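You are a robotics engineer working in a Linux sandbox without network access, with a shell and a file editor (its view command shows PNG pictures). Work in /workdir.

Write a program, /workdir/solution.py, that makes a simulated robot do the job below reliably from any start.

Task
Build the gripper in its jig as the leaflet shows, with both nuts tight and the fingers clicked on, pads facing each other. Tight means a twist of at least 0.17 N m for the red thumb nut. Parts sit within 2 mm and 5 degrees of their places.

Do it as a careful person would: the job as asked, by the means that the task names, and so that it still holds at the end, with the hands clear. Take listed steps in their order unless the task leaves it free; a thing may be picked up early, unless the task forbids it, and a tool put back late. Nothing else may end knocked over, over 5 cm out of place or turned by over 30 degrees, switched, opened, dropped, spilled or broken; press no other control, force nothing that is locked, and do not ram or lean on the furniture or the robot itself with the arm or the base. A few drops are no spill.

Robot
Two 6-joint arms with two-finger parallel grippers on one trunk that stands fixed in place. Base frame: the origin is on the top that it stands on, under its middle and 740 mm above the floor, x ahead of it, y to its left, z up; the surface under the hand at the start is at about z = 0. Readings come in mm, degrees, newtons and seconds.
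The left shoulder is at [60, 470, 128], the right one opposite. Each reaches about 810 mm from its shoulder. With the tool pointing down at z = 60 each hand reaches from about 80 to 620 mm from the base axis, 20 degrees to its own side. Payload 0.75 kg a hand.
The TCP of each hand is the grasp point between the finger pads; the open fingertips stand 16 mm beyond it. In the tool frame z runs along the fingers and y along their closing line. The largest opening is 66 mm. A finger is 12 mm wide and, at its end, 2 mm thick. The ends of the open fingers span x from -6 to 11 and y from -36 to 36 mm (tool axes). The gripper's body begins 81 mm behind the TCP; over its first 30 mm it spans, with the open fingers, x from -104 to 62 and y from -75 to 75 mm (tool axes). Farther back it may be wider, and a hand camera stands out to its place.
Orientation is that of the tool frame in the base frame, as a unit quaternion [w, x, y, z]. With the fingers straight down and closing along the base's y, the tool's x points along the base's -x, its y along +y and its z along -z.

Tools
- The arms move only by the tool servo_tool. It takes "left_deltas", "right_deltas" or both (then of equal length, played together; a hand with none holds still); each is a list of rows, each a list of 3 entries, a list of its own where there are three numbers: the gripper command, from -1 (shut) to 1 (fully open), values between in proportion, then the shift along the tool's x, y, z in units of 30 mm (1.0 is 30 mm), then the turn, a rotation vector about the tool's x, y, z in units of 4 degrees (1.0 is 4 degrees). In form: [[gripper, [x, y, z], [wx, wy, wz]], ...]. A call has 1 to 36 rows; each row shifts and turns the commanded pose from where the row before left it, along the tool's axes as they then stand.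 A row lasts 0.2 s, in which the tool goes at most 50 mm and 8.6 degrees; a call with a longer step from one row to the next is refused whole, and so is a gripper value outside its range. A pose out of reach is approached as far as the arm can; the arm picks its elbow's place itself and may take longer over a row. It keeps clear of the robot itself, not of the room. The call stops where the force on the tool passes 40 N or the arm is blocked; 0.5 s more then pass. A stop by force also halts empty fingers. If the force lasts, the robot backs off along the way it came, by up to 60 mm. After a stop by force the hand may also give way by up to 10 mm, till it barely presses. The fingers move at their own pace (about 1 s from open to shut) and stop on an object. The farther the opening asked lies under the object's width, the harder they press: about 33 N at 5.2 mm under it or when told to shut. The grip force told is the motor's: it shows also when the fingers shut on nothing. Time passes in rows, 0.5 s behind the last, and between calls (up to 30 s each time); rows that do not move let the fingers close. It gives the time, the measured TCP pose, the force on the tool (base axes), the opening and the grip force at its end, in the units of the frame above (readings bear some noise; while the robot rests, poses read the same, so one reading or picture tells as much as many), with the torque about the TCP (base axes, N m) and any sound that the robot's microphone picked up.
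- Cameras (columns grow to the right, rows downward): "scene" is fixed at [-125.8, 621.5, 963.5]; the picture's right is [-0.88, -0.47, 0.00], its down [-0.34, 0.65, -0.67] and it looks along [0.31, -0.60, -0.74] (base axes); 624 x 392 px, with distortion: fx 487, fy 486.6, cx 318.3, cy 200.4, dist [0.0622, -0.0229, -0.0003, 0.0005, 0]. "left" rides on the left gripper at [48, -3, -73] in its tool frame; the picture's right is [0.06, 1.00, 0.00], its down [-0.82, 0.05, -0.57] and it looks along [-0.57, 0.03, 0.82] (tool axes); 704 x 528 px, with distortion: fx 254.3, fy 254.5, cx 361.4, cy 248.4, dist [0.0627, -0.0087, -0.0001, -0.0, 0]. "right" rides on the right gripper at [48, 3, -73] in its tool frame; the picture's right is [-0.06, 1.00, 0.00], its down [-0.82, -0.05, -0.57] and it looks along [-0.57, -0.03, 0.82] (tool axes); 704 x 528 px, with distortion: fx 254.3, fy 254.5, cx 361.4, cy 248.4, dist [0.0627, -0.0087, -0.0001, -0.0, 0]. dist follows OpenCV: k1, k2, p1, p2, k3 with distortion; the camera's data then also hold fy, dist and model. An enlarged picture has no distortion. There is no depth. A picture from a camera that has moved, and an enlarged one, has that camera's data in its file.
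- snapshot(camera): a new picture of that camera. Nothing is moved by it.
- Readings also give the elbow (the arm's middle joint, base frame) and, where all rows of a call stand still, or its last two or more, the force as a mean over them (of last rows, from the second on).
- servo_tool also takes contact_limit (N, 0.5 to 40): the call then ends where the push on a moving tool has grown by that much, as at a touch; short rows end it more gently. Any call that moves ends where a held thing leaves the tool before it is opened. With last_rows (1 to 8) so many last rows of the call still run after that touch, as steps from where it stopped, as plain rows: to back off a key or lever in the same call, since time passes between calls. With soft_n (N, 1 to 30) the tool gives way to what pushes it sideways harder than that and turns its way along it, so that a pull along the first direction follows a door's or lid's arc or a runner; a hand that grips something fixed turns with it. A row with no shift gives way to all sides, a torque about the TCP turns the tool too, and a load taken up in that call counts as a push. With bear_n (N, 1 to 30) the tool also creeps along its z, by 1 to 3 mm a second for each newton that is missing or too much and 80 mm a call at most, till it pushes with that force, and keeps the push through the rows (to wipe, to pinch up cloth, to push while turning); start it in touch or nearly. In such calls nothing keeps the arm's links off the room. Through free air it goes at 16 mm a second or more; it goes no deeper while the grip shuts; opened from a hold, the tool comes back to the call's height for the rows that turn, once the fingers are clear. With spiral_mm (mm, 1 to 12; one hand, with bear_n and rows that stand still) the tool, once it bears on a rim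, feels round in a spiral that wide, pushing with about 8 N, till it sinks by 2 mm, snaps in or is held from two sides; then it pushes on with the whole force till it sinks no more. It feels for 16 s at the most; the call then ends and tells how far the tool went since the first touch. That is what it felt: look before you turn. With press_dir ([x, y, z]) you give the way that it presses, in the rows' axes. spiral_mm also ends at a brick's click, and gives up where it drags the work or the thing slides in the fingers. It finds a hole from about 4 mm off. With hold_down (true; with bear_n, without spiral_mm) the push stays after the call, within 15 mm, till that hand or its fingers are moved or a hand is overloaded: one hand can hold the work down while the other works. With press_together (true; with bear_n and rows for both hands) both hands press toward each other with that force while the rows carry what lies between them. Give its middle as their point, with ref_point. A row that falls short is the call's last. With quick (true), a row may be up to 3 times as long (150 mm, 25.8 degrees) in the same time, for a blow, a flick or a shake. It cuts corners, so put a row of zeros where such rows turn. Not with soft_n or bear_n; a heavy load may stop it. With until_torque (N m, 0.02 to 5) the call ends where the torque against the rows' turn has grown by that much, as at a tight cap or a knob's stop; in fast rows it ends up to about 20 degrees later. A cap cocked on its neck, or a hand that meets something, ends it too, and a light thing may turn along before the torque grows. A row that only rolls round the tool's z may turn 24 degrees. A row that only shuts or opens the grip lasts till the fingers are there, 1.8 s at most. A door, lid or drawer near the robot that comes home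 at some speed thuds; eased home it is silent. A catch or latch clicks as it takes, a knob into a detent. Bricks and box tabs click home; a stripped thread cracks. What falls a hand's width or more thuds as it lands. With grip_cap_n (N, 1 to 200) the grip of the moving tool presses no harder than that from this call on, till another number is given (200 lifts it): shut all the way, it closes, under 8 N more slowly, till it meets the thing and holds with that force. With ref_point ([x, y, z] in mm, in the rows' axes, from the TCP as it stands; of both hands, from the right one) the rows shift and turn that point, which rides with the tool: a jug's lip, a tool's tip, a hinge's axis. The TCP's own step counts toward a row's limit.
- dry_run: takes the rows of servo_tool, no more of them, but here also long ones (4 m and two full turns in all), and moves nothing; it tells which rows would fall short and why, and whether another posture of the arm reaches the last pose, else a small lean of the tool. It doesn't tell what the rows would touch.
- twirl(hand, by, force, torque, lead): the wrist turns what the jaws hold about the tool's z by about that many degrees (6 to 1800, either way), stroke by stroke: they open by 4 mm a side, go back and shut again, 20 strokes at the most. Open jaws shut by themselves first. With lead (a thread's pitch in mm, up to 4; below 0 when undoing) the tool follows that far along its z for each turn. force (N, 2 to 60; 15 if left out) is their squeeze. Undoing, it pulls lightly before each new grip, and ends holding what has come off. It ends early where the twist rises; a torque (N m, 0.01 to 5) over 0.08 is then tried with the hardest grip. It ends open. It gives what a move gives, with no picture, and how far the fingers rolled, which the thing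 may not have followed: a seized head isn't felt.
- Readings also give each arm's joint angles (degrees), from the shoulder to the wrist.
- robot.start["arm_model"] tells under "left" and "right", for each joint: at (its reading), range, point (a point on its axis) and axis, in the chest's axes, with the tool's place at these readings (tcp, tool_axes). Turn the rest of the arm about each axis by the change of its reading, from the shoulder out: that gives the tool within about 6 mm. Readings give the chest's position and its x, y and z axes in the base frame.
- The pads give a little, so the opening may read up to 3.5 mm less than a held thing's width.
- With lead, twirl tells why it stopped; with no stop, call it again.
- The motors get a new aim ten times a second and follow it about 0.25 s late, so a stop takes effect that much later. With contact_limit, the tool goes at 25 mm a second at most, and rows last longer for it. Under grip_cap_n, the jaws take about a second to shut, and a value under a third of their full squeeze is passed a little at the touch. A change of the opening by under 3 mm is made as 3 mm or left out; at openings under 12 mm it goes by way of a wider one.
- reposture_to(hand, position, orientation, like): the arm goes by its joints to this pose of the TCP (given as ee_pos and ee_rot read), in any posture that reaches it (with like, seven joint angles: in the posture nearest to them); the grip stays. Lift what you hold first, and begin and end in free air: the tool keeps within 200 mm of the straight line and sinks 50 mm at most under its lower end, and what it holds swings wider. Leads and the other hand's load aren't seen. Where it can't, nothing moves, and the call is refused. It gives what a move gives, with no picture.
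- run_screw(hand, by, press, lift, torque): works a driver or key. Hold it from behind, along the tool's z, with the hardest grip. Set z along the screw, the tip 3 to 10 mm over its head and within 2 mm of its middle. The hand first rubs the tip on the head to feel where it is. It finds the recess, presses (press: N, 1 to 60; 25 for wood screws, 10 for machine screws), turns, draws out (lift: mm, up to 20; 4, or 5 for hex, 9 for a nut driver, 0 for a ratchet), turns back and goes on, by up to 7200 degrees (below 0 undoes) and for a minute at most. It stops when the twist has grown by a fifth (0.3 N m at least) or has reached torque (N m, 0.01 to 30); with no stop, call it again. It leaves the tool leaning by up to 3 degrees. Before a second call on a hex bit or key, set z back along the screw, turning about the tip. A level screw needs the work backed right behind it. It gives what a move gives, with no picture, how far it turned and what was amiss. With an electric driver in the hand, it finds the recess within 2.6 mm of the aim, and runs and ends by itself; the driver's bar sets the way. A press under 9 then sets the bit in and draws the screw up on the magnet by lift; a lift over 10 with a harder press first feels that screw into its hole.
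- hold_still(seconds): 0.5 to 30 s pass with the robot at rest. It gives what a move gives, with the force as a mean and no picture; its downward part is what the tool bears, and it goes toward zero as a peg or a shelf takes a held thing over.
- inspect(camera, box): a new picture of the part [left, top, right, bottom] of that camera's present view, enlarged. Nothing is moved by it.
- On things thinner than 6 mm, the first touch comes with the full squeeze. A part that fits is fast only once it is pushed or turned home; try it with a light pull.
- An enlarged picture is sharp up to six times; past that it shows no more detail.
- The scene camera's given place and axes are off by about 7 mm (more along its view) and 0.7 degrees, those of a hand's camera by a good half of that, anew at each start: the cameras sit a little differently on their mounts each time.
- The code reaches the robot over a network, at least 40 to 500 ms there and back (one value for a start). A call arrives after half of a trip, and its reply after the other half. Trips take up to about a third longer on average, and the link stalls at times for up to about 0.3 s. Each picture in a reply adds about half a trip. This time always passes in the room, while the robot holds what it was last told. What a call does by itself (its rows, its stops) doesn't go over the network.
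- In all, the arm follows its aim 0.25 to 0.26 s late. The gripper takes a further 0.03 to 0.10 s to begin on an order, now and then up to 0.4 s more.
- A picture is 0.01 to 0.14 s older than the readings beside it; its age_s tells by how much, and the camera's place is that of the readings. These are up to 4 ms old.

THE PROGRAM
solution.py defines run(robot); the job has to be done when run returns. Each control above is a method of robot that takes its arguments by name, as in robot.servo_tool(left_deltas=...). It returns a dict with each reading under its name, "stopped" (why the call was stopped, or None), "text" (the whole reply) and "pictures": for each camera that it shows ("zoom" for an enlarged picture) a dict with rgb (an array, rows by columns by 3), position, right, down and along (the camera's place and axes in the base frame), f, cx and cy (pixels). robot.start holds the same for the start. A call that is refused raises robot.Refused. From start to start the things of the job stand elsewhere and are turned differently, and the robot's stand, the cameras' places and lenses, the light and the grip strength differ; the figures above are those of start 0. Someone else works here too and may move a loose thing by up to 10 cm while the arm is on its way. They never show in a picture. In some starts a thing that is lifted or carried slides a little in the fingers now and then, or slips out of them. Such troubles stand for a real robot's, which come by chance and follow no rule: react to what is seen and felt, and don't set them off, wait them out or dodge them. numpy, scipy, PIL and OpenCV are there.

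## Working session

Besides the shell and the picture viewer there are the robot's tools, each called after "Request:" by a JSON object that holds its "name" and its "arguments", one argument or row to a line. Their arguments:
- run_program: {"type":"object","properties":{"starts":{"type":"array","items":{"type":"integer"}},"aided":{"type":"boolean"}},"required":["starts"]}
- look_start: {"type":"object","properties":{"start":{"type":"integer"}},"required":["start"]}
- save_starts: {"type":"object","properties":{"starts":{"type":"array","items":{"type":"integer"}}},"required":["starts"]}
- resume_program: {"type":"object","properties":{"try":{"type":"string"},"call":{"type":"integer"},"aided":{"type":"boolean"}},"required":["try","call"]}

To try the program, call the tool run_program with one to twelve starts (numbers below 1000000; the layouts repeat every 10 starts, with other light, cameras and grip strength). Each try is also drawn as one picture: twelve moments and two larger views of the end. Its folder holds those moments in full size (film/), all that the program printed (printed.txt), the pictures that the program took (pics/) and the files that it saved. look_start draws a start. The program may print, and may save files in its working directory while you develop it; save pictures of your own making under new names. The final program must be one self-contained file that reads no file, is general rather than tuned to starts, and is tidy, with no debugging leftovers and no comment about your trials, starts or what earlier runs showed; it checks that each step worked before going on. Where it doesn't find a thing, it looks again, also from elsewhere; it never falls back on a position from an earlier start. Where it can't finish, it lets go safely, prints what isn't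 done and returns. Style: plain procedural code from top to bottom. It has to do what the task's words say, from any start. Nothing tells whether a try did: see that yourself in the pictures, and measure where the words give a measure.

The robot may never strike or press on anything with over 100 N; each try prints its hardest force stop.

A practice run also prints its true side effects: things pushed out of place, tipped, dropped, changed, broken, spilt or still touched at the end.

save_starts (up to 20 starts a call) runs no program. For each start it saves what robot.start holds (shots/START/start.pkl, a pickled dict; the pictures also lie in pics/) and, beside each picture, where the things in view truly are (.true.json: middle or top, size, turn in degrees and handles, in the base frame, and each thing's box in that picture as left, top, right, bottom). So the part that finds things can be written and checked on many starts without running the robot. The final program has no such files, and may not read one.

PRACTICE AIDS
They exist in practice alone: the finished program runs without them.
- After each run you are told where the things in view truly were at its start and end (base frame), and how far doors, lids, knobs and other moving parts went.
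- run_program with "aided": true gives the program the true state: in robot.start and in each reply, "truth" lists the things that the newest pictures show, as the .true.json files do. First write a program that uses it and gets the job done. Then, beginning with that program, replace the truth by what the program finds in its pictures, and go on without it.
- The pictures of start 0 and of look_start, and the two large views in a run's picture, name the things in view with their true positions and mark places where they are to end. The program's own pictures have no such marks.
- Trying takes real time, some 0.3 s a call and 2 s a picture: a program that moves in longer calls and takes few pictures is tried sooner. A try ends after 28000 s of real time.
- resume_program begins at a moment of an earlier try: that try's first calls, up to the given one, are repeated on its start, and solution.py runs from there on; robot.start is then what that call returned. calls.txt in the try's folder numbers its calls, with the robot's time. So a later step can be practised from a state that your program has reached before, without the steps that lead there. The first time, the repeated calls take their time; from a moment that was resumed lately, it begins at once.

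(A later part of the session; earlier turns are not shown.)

Request:
{"name": "run_program", "arguments": {
  "starts": [90,91,92,93,94,95,96,97,98,99],
  "aided": false
}}

```text
start 90: the program ran to its end; ended at 1453 s after 858 calls; force stops 0; side effects: none; picture: runs/046_start90/film.png
truly, at the start (base frame, mm): mounting plate middle [264.0, 153.0, 36.0], turned 24.0 degrees; gripper motor middle [152.0, 218.0, 28.0], turned 4.0 degrees; gripper body middle [258.0, -181.0, 22.0], turned 180.0 degrees; brass pinion middle [104.0, -9.0, 10.0], turned -82.0 degrees; slotted cover middle [113.0, -267.0, 4.0], turned -120.0 degrees; toothed rack middle [20.0, 181.0, 16.0], turned -27.0 degrees; toothed rack middle [6.0, -165.0, 16.0], turned 57.0 degrees; red thumb nut middle [313.0, -299.0, 7.0], turned -98.0 degrees; gripper finger middle [-8.0, -246.0, 6.0], turned 170.0 degrees; red thumb nut middle [238.0, -75.0, 7.0], turned -178.0 degrees; gripper finger middle [85.0, 80.0, 6.0], turned -131.0 degrees; gripper leaflet middle [468.0, -69.0, 133.0], turned -92.0 degrees
truly, at the end (base frame, mm): mounting plate middle [175.0, -50.0, 46.0], turned -90.0 degrees; gripper motor middle [175.0, -50.0, 47.0], turned -1.0 degrees; gripper body middle [175.0, -50.0, 45.0], turned -90.0 degrees; brass pinion middle [175.0, -50.0, 67.0], turned 0.0 degrees; slotted cover middle [175.0, -50.0, 71.0], turned -90.0 degrees; toothed rack middle [190.0, -50.0, 73.0], turned 89.0 degrees; toothed rack middle [159.0, -49.0, 73.0], turned -91.0 degrees; red thumb nut middle [175.0, -103.0, 82.0], turned -167.0 degrees; gripper finger middle [182.0, -69.0, 107.0], turned 90.0 degrees; red thumb nut middle [175.0, 3.0, 82.0], turned -173.0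 degrees; gripper finger middle [167.0, -30.0, 107.0], turned -90.0 degrees; gripper leaflet middle [468.0, -69.0, 133.0], turned -92.0 degrees
Trying again: the racks are a tooth apart
Trying again: the cover needs another grip
Trying again: the finger needs another grip
The gripper is built.

start 91: the program ran to its end; ended at 1875 s after 904 calls; force stops 0; side effects: none; picture: runs/046_start91/film.png
truly, at the start (base frame, mm): mounting plate middle [51.0, 165.0, 36.0], turned 151.0 degrees; gripper motor middle [0.0, -191.0, 28.0], turned -61.0 degrees; gripper body middle [292.0, -360.0, 22.0], turned -180.0 degrees; brass pinion middle [80.0, 43.0, 10.0], turned 143.0 degrees; slotted cover middle [120.0, -263.0, 4.0], turned 85.0 degrees; toothed rack middle [76.0, -48.0, 16.0], turned -20.0 degrees; toothed rack middle [54.0, 263.0, 16.0], turned 134.0 degrees; red thumb nut middle [271.0, 138.0, 7.0], turned -46.0 degrees; gripper finger middle [289.0, -187.0, 6.0], turned 169.0 degrees; red thumb nut middle [175.0, 86.0, 7.0], turned 144.0 degrees; gripper finger middle [49.0, -285.0, 6.0], turned 68.0 degrees; yellow plug middle [166.0, 555.0, 7.0], turned -90.0 degrees
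truly, at the end (base frame, mm): mounting plate middle [175.0, -50.0, 46.0], turned -90.0 degrees; gripper motor middle [175.0, -50.0, 47.0], turned -90.0 degrees; gripper body middle [175.0, -50.0, 45.0], turned -90.0 degrees; brass pinion middle [175.0, -50.0, 67.0], turned -119.0 degrees; slotted cover middle [175.0, -50.0, 71.0], turned 90.0 degrees; toothed rack middle [190.0, -51.0, 73.0], turned 90.0 degrees; toothed rack middle [159.0, -50.0, 73.0], turned -90.0 degrees; red thumb nut middle [175.0, -103.0, 82.0], turned -120.0 degrees; gripper finger middle [167.0, -31.0, 107.0], turned -90.0 degrees; red thumb nut middle [175.0, 3.0, 82.0], turned -120.0 degrees; gripper finger middle [182.0, -70.0, 107.0], turned 90.0 degrees; yellow plug middle [166.0, 555.0, 7.0], turned -90.0 degrees; gripper leaflet middle [480.0, -43.0, 133.0], turned -90.0 degrees
Trying again: the nut needs another grip
The gripper is built.

start 92: the program ran to its end; ended at 1601 s after 960 calls; force stops 0; side effects: none; picture: runs/046_start92/film.png
truly, at the start (base frame, mm): mounting plate middle [223.0, -124.0, 36.0], turned 6.0 degrees; gripper motor middle [177.0, -364.0, 28.0], turned -107.0 degrees; gripper body middle [-3.0, 291.0, 22.0], turned -70.0 degrees; brass pinion middle [145.0, -221.0, 10.0], turned 128.0 degrees; slotted cover middle [200.0, 308.0, 4.0], turned -57.0 degrees; toothed rack middle [154.0, -36.0, 16.0], turned -64.0 degrees; toothed rack middle [182.0, -287.0, 16.0], turned -15.0 degrees; red thumb nut middle [218.0, 142.0, 7.0], turned 30.0 degrees; gripper finger middle [127.0, 112.0, 6.0], turned -150.0 degrees; red thumb nut middle [157.0, 209.0, 7.0], turned -105.0 degrees; gripper finger middle [265.0, -33.0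, 6.0], turned 124.0 degrees
truly, at the end (base frame, mm): mounting plate middle [75.0, 0.0, 46.0], turned -90.0 degrees; gripper body middle [75.0, 0.0, 45.0], turned 90.0 degrees; brass pinion middle [75.0, 0.0, 67.0], turned 119.0 degrees; slotted cover middle [75.0, 0.0, 71.0], turned -90.0 degrees; toothed rack middle [60.0, 1.0, 73.0], turned -91.0 degrees; toothed rack middle [91.0, 0.0, 73.0], turned 90.0 degrees; red thumb nut middle [75.0, 53.0, 82.0], turned 31.0 degrees; gripper finger middle [68.0, 20.0, 107.0], turned -90.0 degrees; red thumb nut middle [75.0, -53.0, 82.0], turned -129.0 degrees; gripper finger middle [83.0, -19.0, 107.0], turned 90.0 degrees; yellow plug middle [84.0, -606.0, 7.0], turned 90.0 degrees
Trying again: the rack does not go in
Trying again: the arm was stopped: stopped in row 13 (left hand): the held thing left the tool; the commanded pose is now the measured one
The gripper is built.

start 93: the program ran to its end; ended at 1583 s after 857 calls; force stops 0; side effects: none; picture: runs/046_start93/film.png
truly, at the start (base frame, mm): mounting plate middle [27.0, -285.0, 36.0], turned -129.0 degrees; gripper motor middle [226.0, -17.0, 28.0], turned -74.0 degrees; gripper body middle [14.0, 162.0, 22.0], turned 12.0 degrees; brass pinion middle [54.0, -172.0, 10.0], turned -108.0 degrees; slotted cover middle [183.0, 335.0, 4.0], turned -8.0 degrees; toothed rack middle [239.0, 189.0, 16.0], turned -6.0 degrees; toothed rack middle [253.0, -265.0, 16.0], turned 75.0 degrees; red thumb nut middle [227.0, -190.0, 7.0], turned 176.0 degrees; gripper finger middle [98.0, 239.0, 6.0], turned 15.0 degrees; red thumb nut middle [-109.0, 207.0, 7.0], turned -12.0 degrees; gripper finger middle [143.0, 91.0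, 6.0], turned -69.0 degrees
truly, at the end (base frame, mm): mounting plate middle [75.0, 0.0, 46.0], turned 90.0 degrees; gripper body middle [75.0, 0.0, 45.0], turned 90.0 degrees; brass pinion middle [75.0, 0.0, 67.0], turned 91.0 degrees; slotted cover middle [75.0, 0.0, 71.0], turned 90.0 degrees; toothed rack middle [59.0, 0.0, 73.0], turned -90.0 degrees; toothed rack middle [90.0, -1.0, 73.0], turned 90.0 degrees; red thumb nut middle [75.0, -53.0, 82.0], turned -166.0 degrees; gripper finger middle [82.0, -20.0, 107.0], turned 90.0 degrees; red thumb nut middle [75.0, 53.0, 82.0], turned 118.0 degrees; gripper finger middle [68.0, 19.0, 107.0], turned -90.0 degrees
Trying again: the motor is not where it was
The gripper is built.

start 94: the program ran to its end; ended at 1622 s after 941 calls; force stops 0; side effects: none; picture: runs/046_start94/film.png
truly, at the start (base frame, mm): mounting plate middle [211.0, 126.0, 36.0], turned -112.0 degrees; gripper motor middle [-7.0, 255.0, 28.0], turned -170.0 degrees; gripper body middle [202.0, -215.0, 22.0], turned -101.0 degrees; brass pinion middle [86.0, -30.0, 10.0], turned 110.0 degrees; slotted cover middle [189.0, -409.0, 4.0], turned -91.0 degrees; toothed rack middle [57.0, 79.0, 16.0], turned 178.0 degrees; toothed rack middle [181.0, 275.0, 16.0], turned 174.0 degrees; red thumb nut middle [104.0, 230.0, 7.0], turned -47.0 degrees; gripper finger middle [287.0, -49.0, 6.0], turned -110.0 degrees; red thumb nut middle [121.0, -204.0, 7.0], turned -27.0 degrees; gripper finger middle [65.0, -289.0, 6.0], turned 36.0 degrees; gripper leaflet middle [473.0, -150.0, 133.0], turned -94.0 degrees
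truly, at the end (base frame, mm): mounting plate middle [175.0, -50.0, 46.0], turned -90.0 degrees; gripper motor middle [175.0, -50.0, 47.0], turned 180.0 degrees; gripper body middle [175.0, -50.0, 45.0], turned -90.0 degrees; brass pinion middle [175.0, -50.0, 67.0], turned -179.0 degrees; slotted cover middle [175.0, -50.0, 71.0], turned -90.0 degrees; toothed rack middle [159.0, -49.0, 73.0], turned -90.0 degrees; toothed rack middle [190.0, -51.0, 73.0], turned 90.0 degrees; red thumb nut middle [175.0, -103.0, 82.0], turned 174.0 degrees; gripper finger middle [167.0, -30.0, 107.0], turned -90.0 degrees; red thumb nut middle [175.0, 3.0, 82.0], turned 70.0 degrees; gripper finger middle [182.0, -70.0, 107.0], turned 90.0 degrees; gripper leaflet middle [473.0, -150.0, 133.0], turned -94.0 degrees
Trying again: the arm fell short
Trying again: the arm fell short
The gripper is built.

start 95: the program ran to its end; ended at 1561 s after 886 calls; force stops 0; side effects: none; picture: runs/046_start95/film.png
truly, at the start (base frame, mm): mounting plate middle [20.0, -154.0, 36.0], turned 26.0 degrees; gripper motor middle [172.0, -80.0, 28.0], turned 7.0 degrees; gripper body middle [160.0, 97.0, 22.0], turned -77.0 degrees; brass pinion middle [266.0, -214.0, 10.0], turned -84.0 degrees; slotted cover middle [11.0, 205.0, 4.0], turned -123.0 degrees; toothed rack middle [218.0, -146.0, 16.0], turned 156.0 degrees; toothed rack middle [170.0, -217.0, 16.0], turned -153.0 degrees; red thumb nut middle [145.0, -136.0, 7.0], turned -176.0 degrees; gripper finger middle [261.0, 275.0, 6.0], turned -164.0 degrees; red thumb nut middle [265.0, 162.0, 7.0], turned -179.0 degrees; gripper finger middle [241.0, -3.0, 6.0], turned -109.0 degrees
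truly, at the end (base frame, mm): mounting plate middle [75.0, 0.0, 46.0], turned -90.0 degrees; gripper motor middle [75.0, 0.0, 47.0], turned -90.0 degrees; gripper body middle [75.0, 1.0, 45.0], turned -90.0 degrees; brass pinion middle [75.0, 1.0, 67.0], turned 31.0 degrees; slotted cover middle [75.0, 0.0, 71.0], turned -90.0 degrees; toothed rack middle [60.0, 1.0, 73.0], turned -90.0 degrees; toothed rack middle [90.0, 0.0, 73.0], turned 90.0 degrees; red thumb nut middle [75.0, 53.0, 82.0], turned 160.0 degrees; gripper finger middle [82.0, -19.0, 107.0], turned 90.0 degrees; red thumb nut middle [75.0, -53.0, 82.0], turned 20.0 degrees; gripper finger middle [68.0, 21.0, 107.0], turned -89.0 degrees; yellow plug middle [84.0, -606.0, 7.0], turned 90.0 degrees
Trying again: the finger needs another grip
The gripper is built.

start 96: the program ran to its end; ended at 1887 s after 916 calls; force stops 0; side effects: none; picture: runs/046_start96/film.png
truly, at the start (base frame, mm): mounting plate middle [118.0, -219.0, 36.0], turned 87.0 degrees; gripper motor middle [236.0, -282.0, 28.0], turned -22.0 degrees; gripper body middle [75.0, 225.0, 22.0], turned 128.0 degrees; brass pinion middle [208.0, -23.0, 10.0], turned -134.0 degrees; slotted cover middle [213.0, 347.0, 4.0], turned -51.0 degrees; toothed rack middle [163.0, -348.0, 16.0], turned -86.0 degrees; toothed rack middle [272.0, -88.0, 16.0], turned 107.0 degrees; red thumb nut middle [219.0, 242.0, 7.0], turned 66.0 degrees; gripper finger middle [187.0, 53.0, 6.0], turned 133.0 degrees; red thumb nut middle [205.0, -135.0, 7.0], turned -141.0 degrees; gripper finger middle [233.0, 130.0, 6.0], turned -97.0 degrees
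truly, at the end (base frame, mm): mounting plate middle [75.0, 0.0, 46.0], turned -90.0 degrees; gripper body middle [75.0, 0.0, 45.0], turned 90.0 degrees; brass pinion middle [75.0, 0.0, 67.0], turned 2.0 degrees; slotted cover middle [75.0, 0.0, 71.0], turned -90.0 degrees; toothed rack middle [90.0, 0.0, 73.0], turned 90.0 degrees; toothed rack middle [59.0, 1.0, 73.0], turned -90.0 degrees; red thumb nut middle [75.0, -53.0, 82.0], turned -133.0 degrees; gripper finger middle [68.0, 19.0, 107.0], turned -91.0 degrees; red thumb nut middle [75.0, 53.0, 82.0], turned 168.0 degrees; gripper finger middle [82.0, -19.0, 107.0], turned 90.0 degrees
Trying again: the cover needs another grip
The gripper is built.

start 97: the program ran to its end; ended at 1385 s after 825 calls; force stops 0; side effects: none; picture: runs/046_start97/film.png
truly, at the start (base frame, mm): mounting plate middle [119.0, -169.0, 36.0], turned -37.0 degrees; gripper motor middle [205.0, -328.0, 28.0], turned -102.0 degrees; gripper body middle [8.0, 296.0, 22.0], turned 123.0 degrees; brass pinion middle [273.0, -102.0, 10.0], turned 156.0 degrees; slotted cover middle [206.0, 296.0, 4.0], turned 16.0 degrees; toothed rack middle [-5.0, -88.0, 16.0], turned 141.0 degrees; toothed rack middle [74.0, -292.0, 16.0], turned -73.0 degrees; red thumb nut middle [155.0, 59.0, 7.0], turned 36.0 degrees; gripper finger middle [253.0, 13.0, 6.0], turned -33.0 degrees; red thumb nut middle [289.0, -262.0, 7.0], turned -37.0 degrees; gripper finger middle [23.0, 193.0, 6.0], turned 179.0 degrees; yellow plug middle [84.0, -606.0, 7.0], turned 90.0 degrees
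truly, at the end (base frame, mm): mounting plate middle [75.0, 0.0, 46.0], turned -90.0 degrees; gripper motor middle [75.0, 0.0, 47.0], turned 180.0 degrees; gripper body middle [75.0, 0.0, 45.0], turned -90.0 degrees; brass pinion middle [75.0, 0.0, 67.0], turned -28.0 degrees; slotted cover middle [75.0, 0.0, 71.0], turned 90.0 degrees; toothed rack middle [59.0, 1.0, 73.0], turned -90.0 degrees; toothed rack middle [90.0, 0.0, 73.0], turned 89.0 degrees; red thumb nut middle [75.0, 53.0, 82.0], turned -96.0 degrees; gripper finger middle [67.0, 20.0, 107.0], turned -90.0 degrees; red thumb nut middle [75.0, -53.0, 82.0], turned 135.0 degrees; gripper finger middle [82.0, -19.0, 107.0], turned 90.0 degrees; yellow plug middle [84.0, -606.0, 7.0], turned 90.0 degrees
The gripper is built.

start 98: the program ran to its end; ended at 1622 s after 944 calls; force stops 0; side effects: none; picture: runs/046_start98/film.png
truly, at the start (base frame, mm): mounting plate middle [192.0, 129.0, 36.0], turned -76.0 degrees; gripper motor middle [297.0, 107.0, 28.0], turned 161.0 degrees; gripper body middle [17.0, 253.0, 22.0], turned 75.0 degrees; brass pinion middle [150.0, -44.0, 10.0], turned -8.0 degrees; slotted cover middle [197.0, 286.0, 4.0], turned -76.0 degrees; toothed rack middle [250.0, -260.0, 16.0], turned -46.0 degrees; toothed rack middle [264.0, -165.0, 16.0], turned 91.0 degrees; red thumb nut middle [272.0, 342.0, 7.0], turned -41.0 degrees; gripper finger middle [254.0, -94.0, 6.0], turned -31.0 degrees; red thumb nut middle [127.0, -112.0, 7.0], turned -70.0 degrees; gripper finger middle [281.0, 11.0, 6.0], turned -99.0 degrees
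truly, at the end (base frame, mm): mounting plate middle [75.0, 0.0, 46.0], turned 90.0 degrees; gripper motor middle [75.0, 0.0, 47.0], turned 180.0 degrees; gripper body middle [75.0, 0.0, 45.0], turned 90.0 degrees; brass pinion middle [75.0, 0.0, 67.0], turned 64.0 degrees; slotted cover middle [75.0, 1.0, 71.0], turned -90.0 degrees; toothed rack middle [90.0, 0.0, 73.0], turned 90.0 degrees; toothed rack middle [60.0, 0.0, 73.0], turned -90.0 degrees; red thumb nut middle [75.0, -53.0, 82.0], turned 170.0 degrees; gripper finger middle [82.0, -19.0, 107.0], turned 90.0 degrees; red thumb nut middle [75.0, 53.0, 82.0], turned -53.0 degrees; gripper finger middle [68.0, 19.0, 107.0], turned -90.0 degrees; yellow plug middle [84.0, -606.0, 7.0], turned 90.0 degrees
Trying again: the motor is not where it was
The gripper is built.

start 99: the program ran to its end; ended at 1337 s after 849 calls; force stops 0; side effects: none; picture: runs/046_start99/film.png
truly, at the start (base frame, mm): mounting plate middle [328.0, 261.0, 36.0], turned -168.0 degrees; gripper motor middle [100.0, 253.0, 28.0], turned 11.0 degrees; gripper body middle [203.0, -349.0, 22.0], turned -105.0 degrees; brass pinion middle [174.0, -178.0, 10.0], turned -119.0 degrees; slotted cover middle [69.0, -173.0, 4.0], turned 30.0 degrees; toothed rack middle [92.0, 9.0, 16.0], turned 19.0 degrees; toothed rack middle [267.0, 173.0, 16.0], turned -93.0 degrees; red thumb nut middle [246.0, -208.0, 7.0], turned -73.0 degrees; gripper finger middle [99.0, 139.0, 6.0], turned 52.0 degrees; red thumb nut middle [86.0, -330.0, 7.0], turned 113.0 degrees; gripper finger middle [313.0, -101.0, 6.0], turned -173.0 degrees; gripper leaflet middle [491.0, -69.0, 133.0], turned -82.0 degrees
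truly, at the end (base frame, mm): mounting plate middle [175.0, -50.0, 46.0], turned 90.0 degrees; gripper motor middle [175.0, -50.0, 47.0], turned 0.0 degrees; gripper body middle [175.0, -50.0, 45.0], turned -90.0 degrees; brass pinion middle [175.0, -50.0, 67.0], turned 29.0 degrees; slotted cover middle [175.0, -50.0, 71.0], turned -90.0 degrees; toothed rack middle [190.0, -51.0, 73.0], turned 90.0 degrees; toothed rack middle [160.0, -49.0, 73.0], turned -91.0 degrees; red thumb nut middle [175.0, 3.0, 82.0], turned 64.0 degrees; gripper finger middle [182.0, -70.0, 107.0], turned 90.0 degrees; red thumb nut middle [175.0, -103.0, 82.0], turned -117.0 degrees; gripper finger middle [168.0, -30.0, 107.0], turned -91.0 degrees; gripper leaflet middle [491.0, -69.0, 133.0], turned -82.0 degrees
Trying again: the arm fell short
The gripper is built.
```

```bash
cd /workdir/dev; cat ends.py; OPENBLAS_NUM_THREADS=1 python ends.py 046; ls ../runs/046_start92 ../runs/046_start92/film; ls ../runs/046_start92/pics | wc -l; cmp ../solution.py solution_046.py && echo same
```

```text
import sys,glob,cv2,numpy as np
ims=[]
for d in sorted(glob.glob('/workdir/runs/%s_*'%sys.argv[1])):
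    f=sorted(glob.glob(d+'/pics/*_zoom.png'),key=lambda s:int(s.split('/')[-1].split('_')[0]))[-3]
    im=cv2.resize(cv2.imread(f),(400,300),interpolation=cv2.INTER_AREA); cv2.putText(im,d[-7:],(5,20),0,.7,(0,0,255),2); ims.append(im)
while len(ims)%4: ims.append(ims[0]*0)
cv2.imwrite('/workdir/v/a.png',np.vstack([np.hstack(ims[i:i+4]) for i in range(0,len(ims),4)]))
../runs/046_start92:
calls.txt
film
film.png
pics
printed.txt
solution.py

../runs/046_start92/film:
00_0s.png
01_52s.png
02_94s.png
03_185s.png
04_259s.png
05_366s.png
06_570s.png
07_809s.png
08_1051s.png
09_1231s.png
10_1437s.png
11_1601s.png
374
same
```

View /workdir/v/a.png

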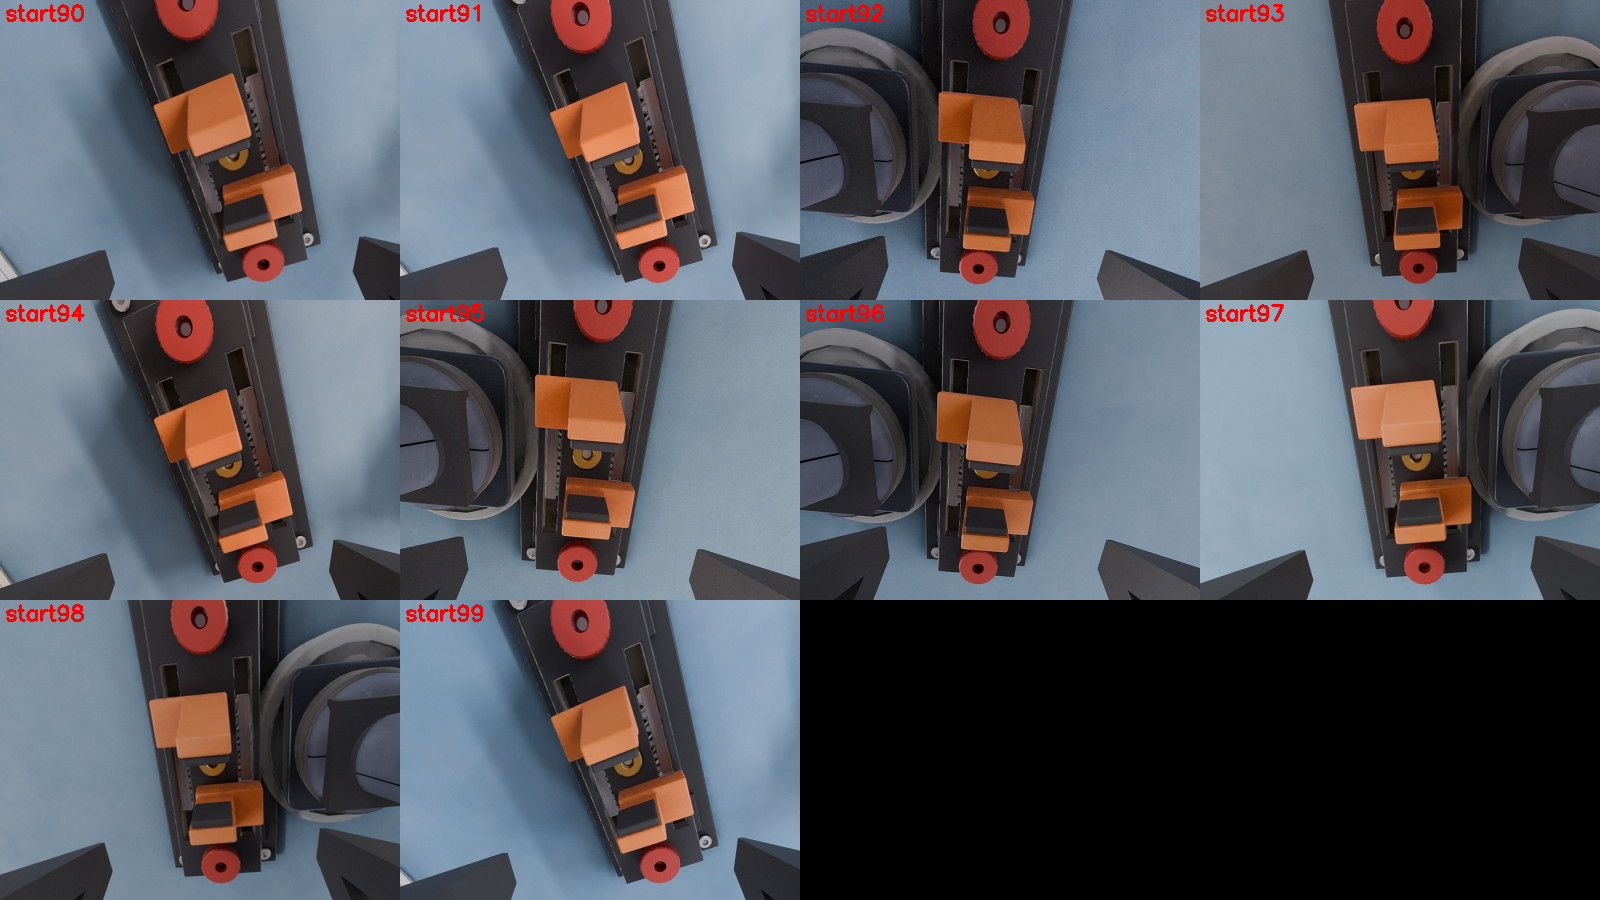

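View /workdir/runs/046_start92/film.png

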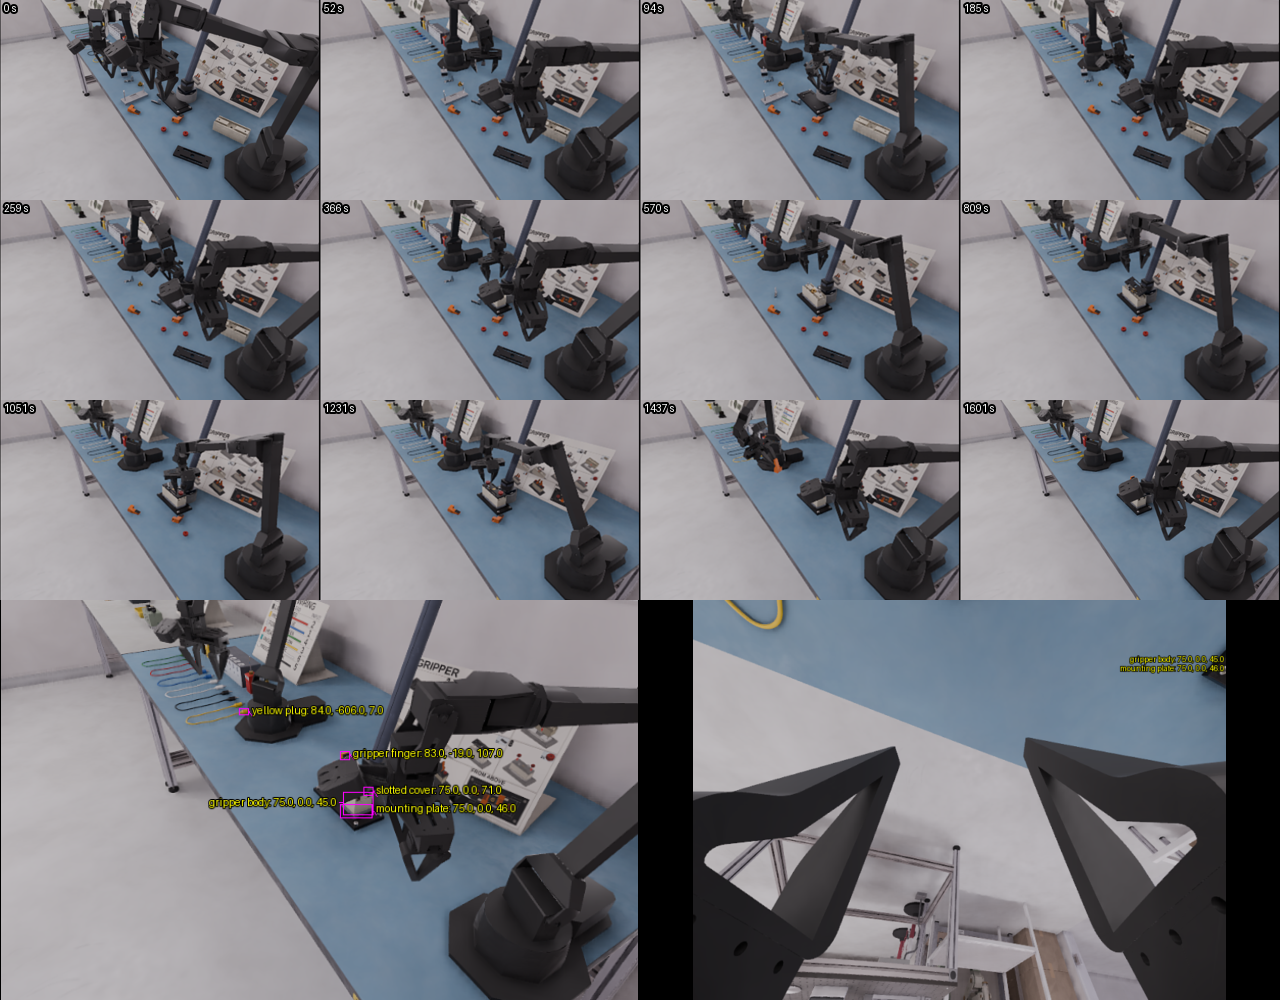

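```bash
cd /workdir; grep -n hold_still runs/046_start92/calls.txt; python - <<'E'
import glob,re,cv2,numpy as np
d='/workdir/runs/046_start92'
calls=[l.split() for l in open(d+'/calls.txt')]
holds=[int(c[0]) for c in calls if c[-1]=='hold_still']
insp=[int(c[0]) for c in calls if c[-1]=='inspect']
z=sorted(glob.glob(d+'/pics/*_zoom.png'),key=lambda s:int(s.split('/')[-1].split('_')[0]))
print(holds,len(insp),len(z),z[:2])
k=sum(i<holds[-1] for i in insp)
ims=[cv2.resize(cv2.imread(f),(400,300),interpolation=cv2.INTER_AREA) for f in z[k-3:k+5]]
cv2.imwrite('/workdir/v/a.png',np.vstack([np.hstack(ims[:4]),np.hstack(ims[4:8])]))
E
grep -n -i 'trial\|start [0-9]\|debug\|TODO\|earlier run' solution.py; awk 'length>120' solution.py | wc -l; grep -n '^import\|^from' solution.py; cmp solution.py runs/046_start90/solution.py && echo "same as tried"
```

```text
322:322 543.7 s hold_still
413:413 677.3 s hold_still
955:955 1594.1 s hold_still
[322, 413, 955] 184 184 ['/workdir/runs/046_start92/pics/003_zoom.png', '/workdir/runs/046_start92/pics/007_zoom.png']
0
7:import contextlib
8:import functools
9:import itertools
10:import re
12:import cv2
13:import numpy as np
14:from numpy.linalg import inv, norm
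15:from scipy.optimize import least_squares
16:from scipy.spatial import ConvexHull
17:from scipy.spatial.transform import Rotation
same as triedTraceback (most recent call last):
  File "<stdin>", line 10, in <module>
    return _nx.concatenate(arrs, 1, dtype=dtype, casting=casting)
           ~~~~~~~~~~~~~~~^^^^^^^^^^^^^^^^^^^^^^^^^^^^^^^^^^^^^^^
ValueError: need at least one array to concatenate
```

View /workdir/v/a.png

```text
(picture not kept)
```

```bash
cd /workdir; python - <<'E'
import glob,cv2,numpy as np
d='/workdir/runs/046_start92'
calls=[l.split() for l in open(d+'/calls.txt')]
insp=[int(c[0]) for c in calls if c[-1]=='inspect']
z=sorted(glob.glob(d+'/pics/*_zoom.png'),key=lambda s:int(s.split('/')[-1].split('_')[0]))
k=sum(i<413 for i in insp)
ims=[cv2.resize(cv2.imread(f),(400,300),interpolation=cv2.INTER_AREA) for f in z[k-3:k+5]]
for im,n in zip(ims,insp[k-3:]): cv2.putText(im,str(n),(5,20),0,.7,(0,0,255),2)
cv2.imwrite('/workdir/v/slip92.png',np.vstack([np.hstack(ims[:4]),np.hstack(ims[4:8])]))
E
```

```text
(no output)
```

View /workdir/v/slip92.png

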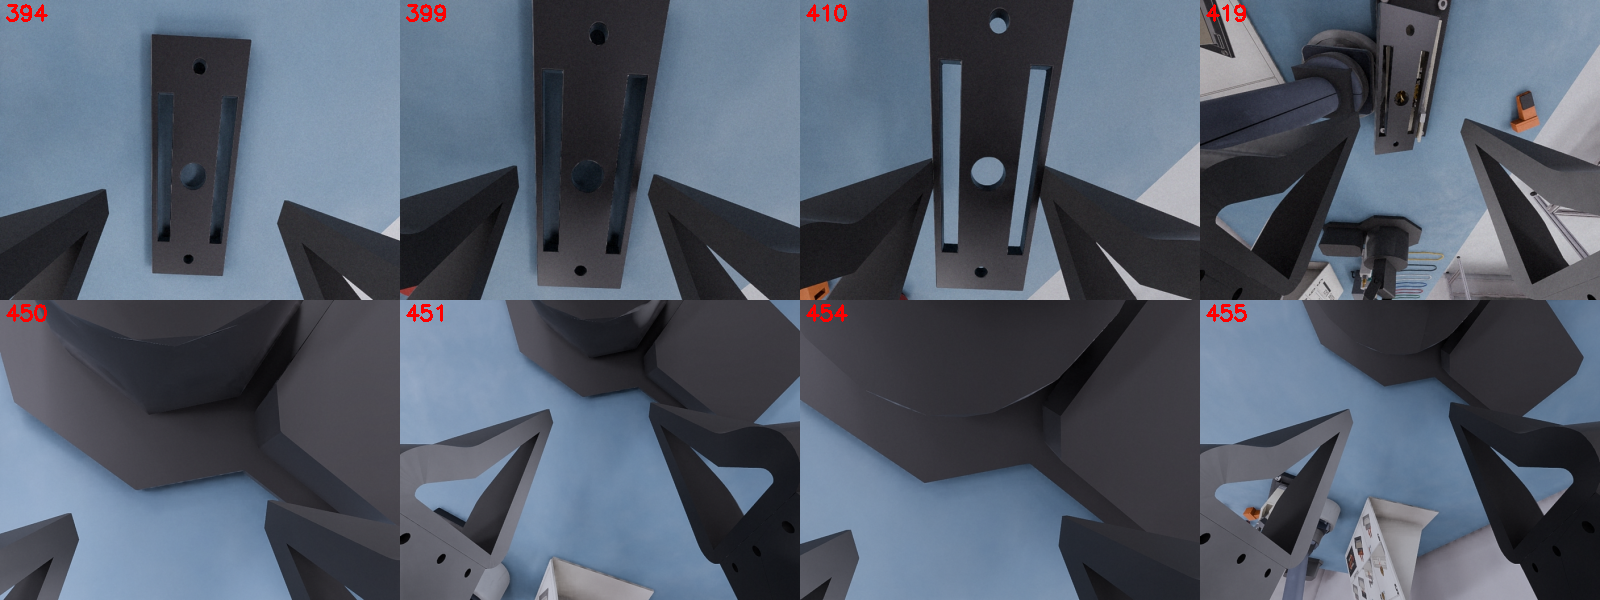

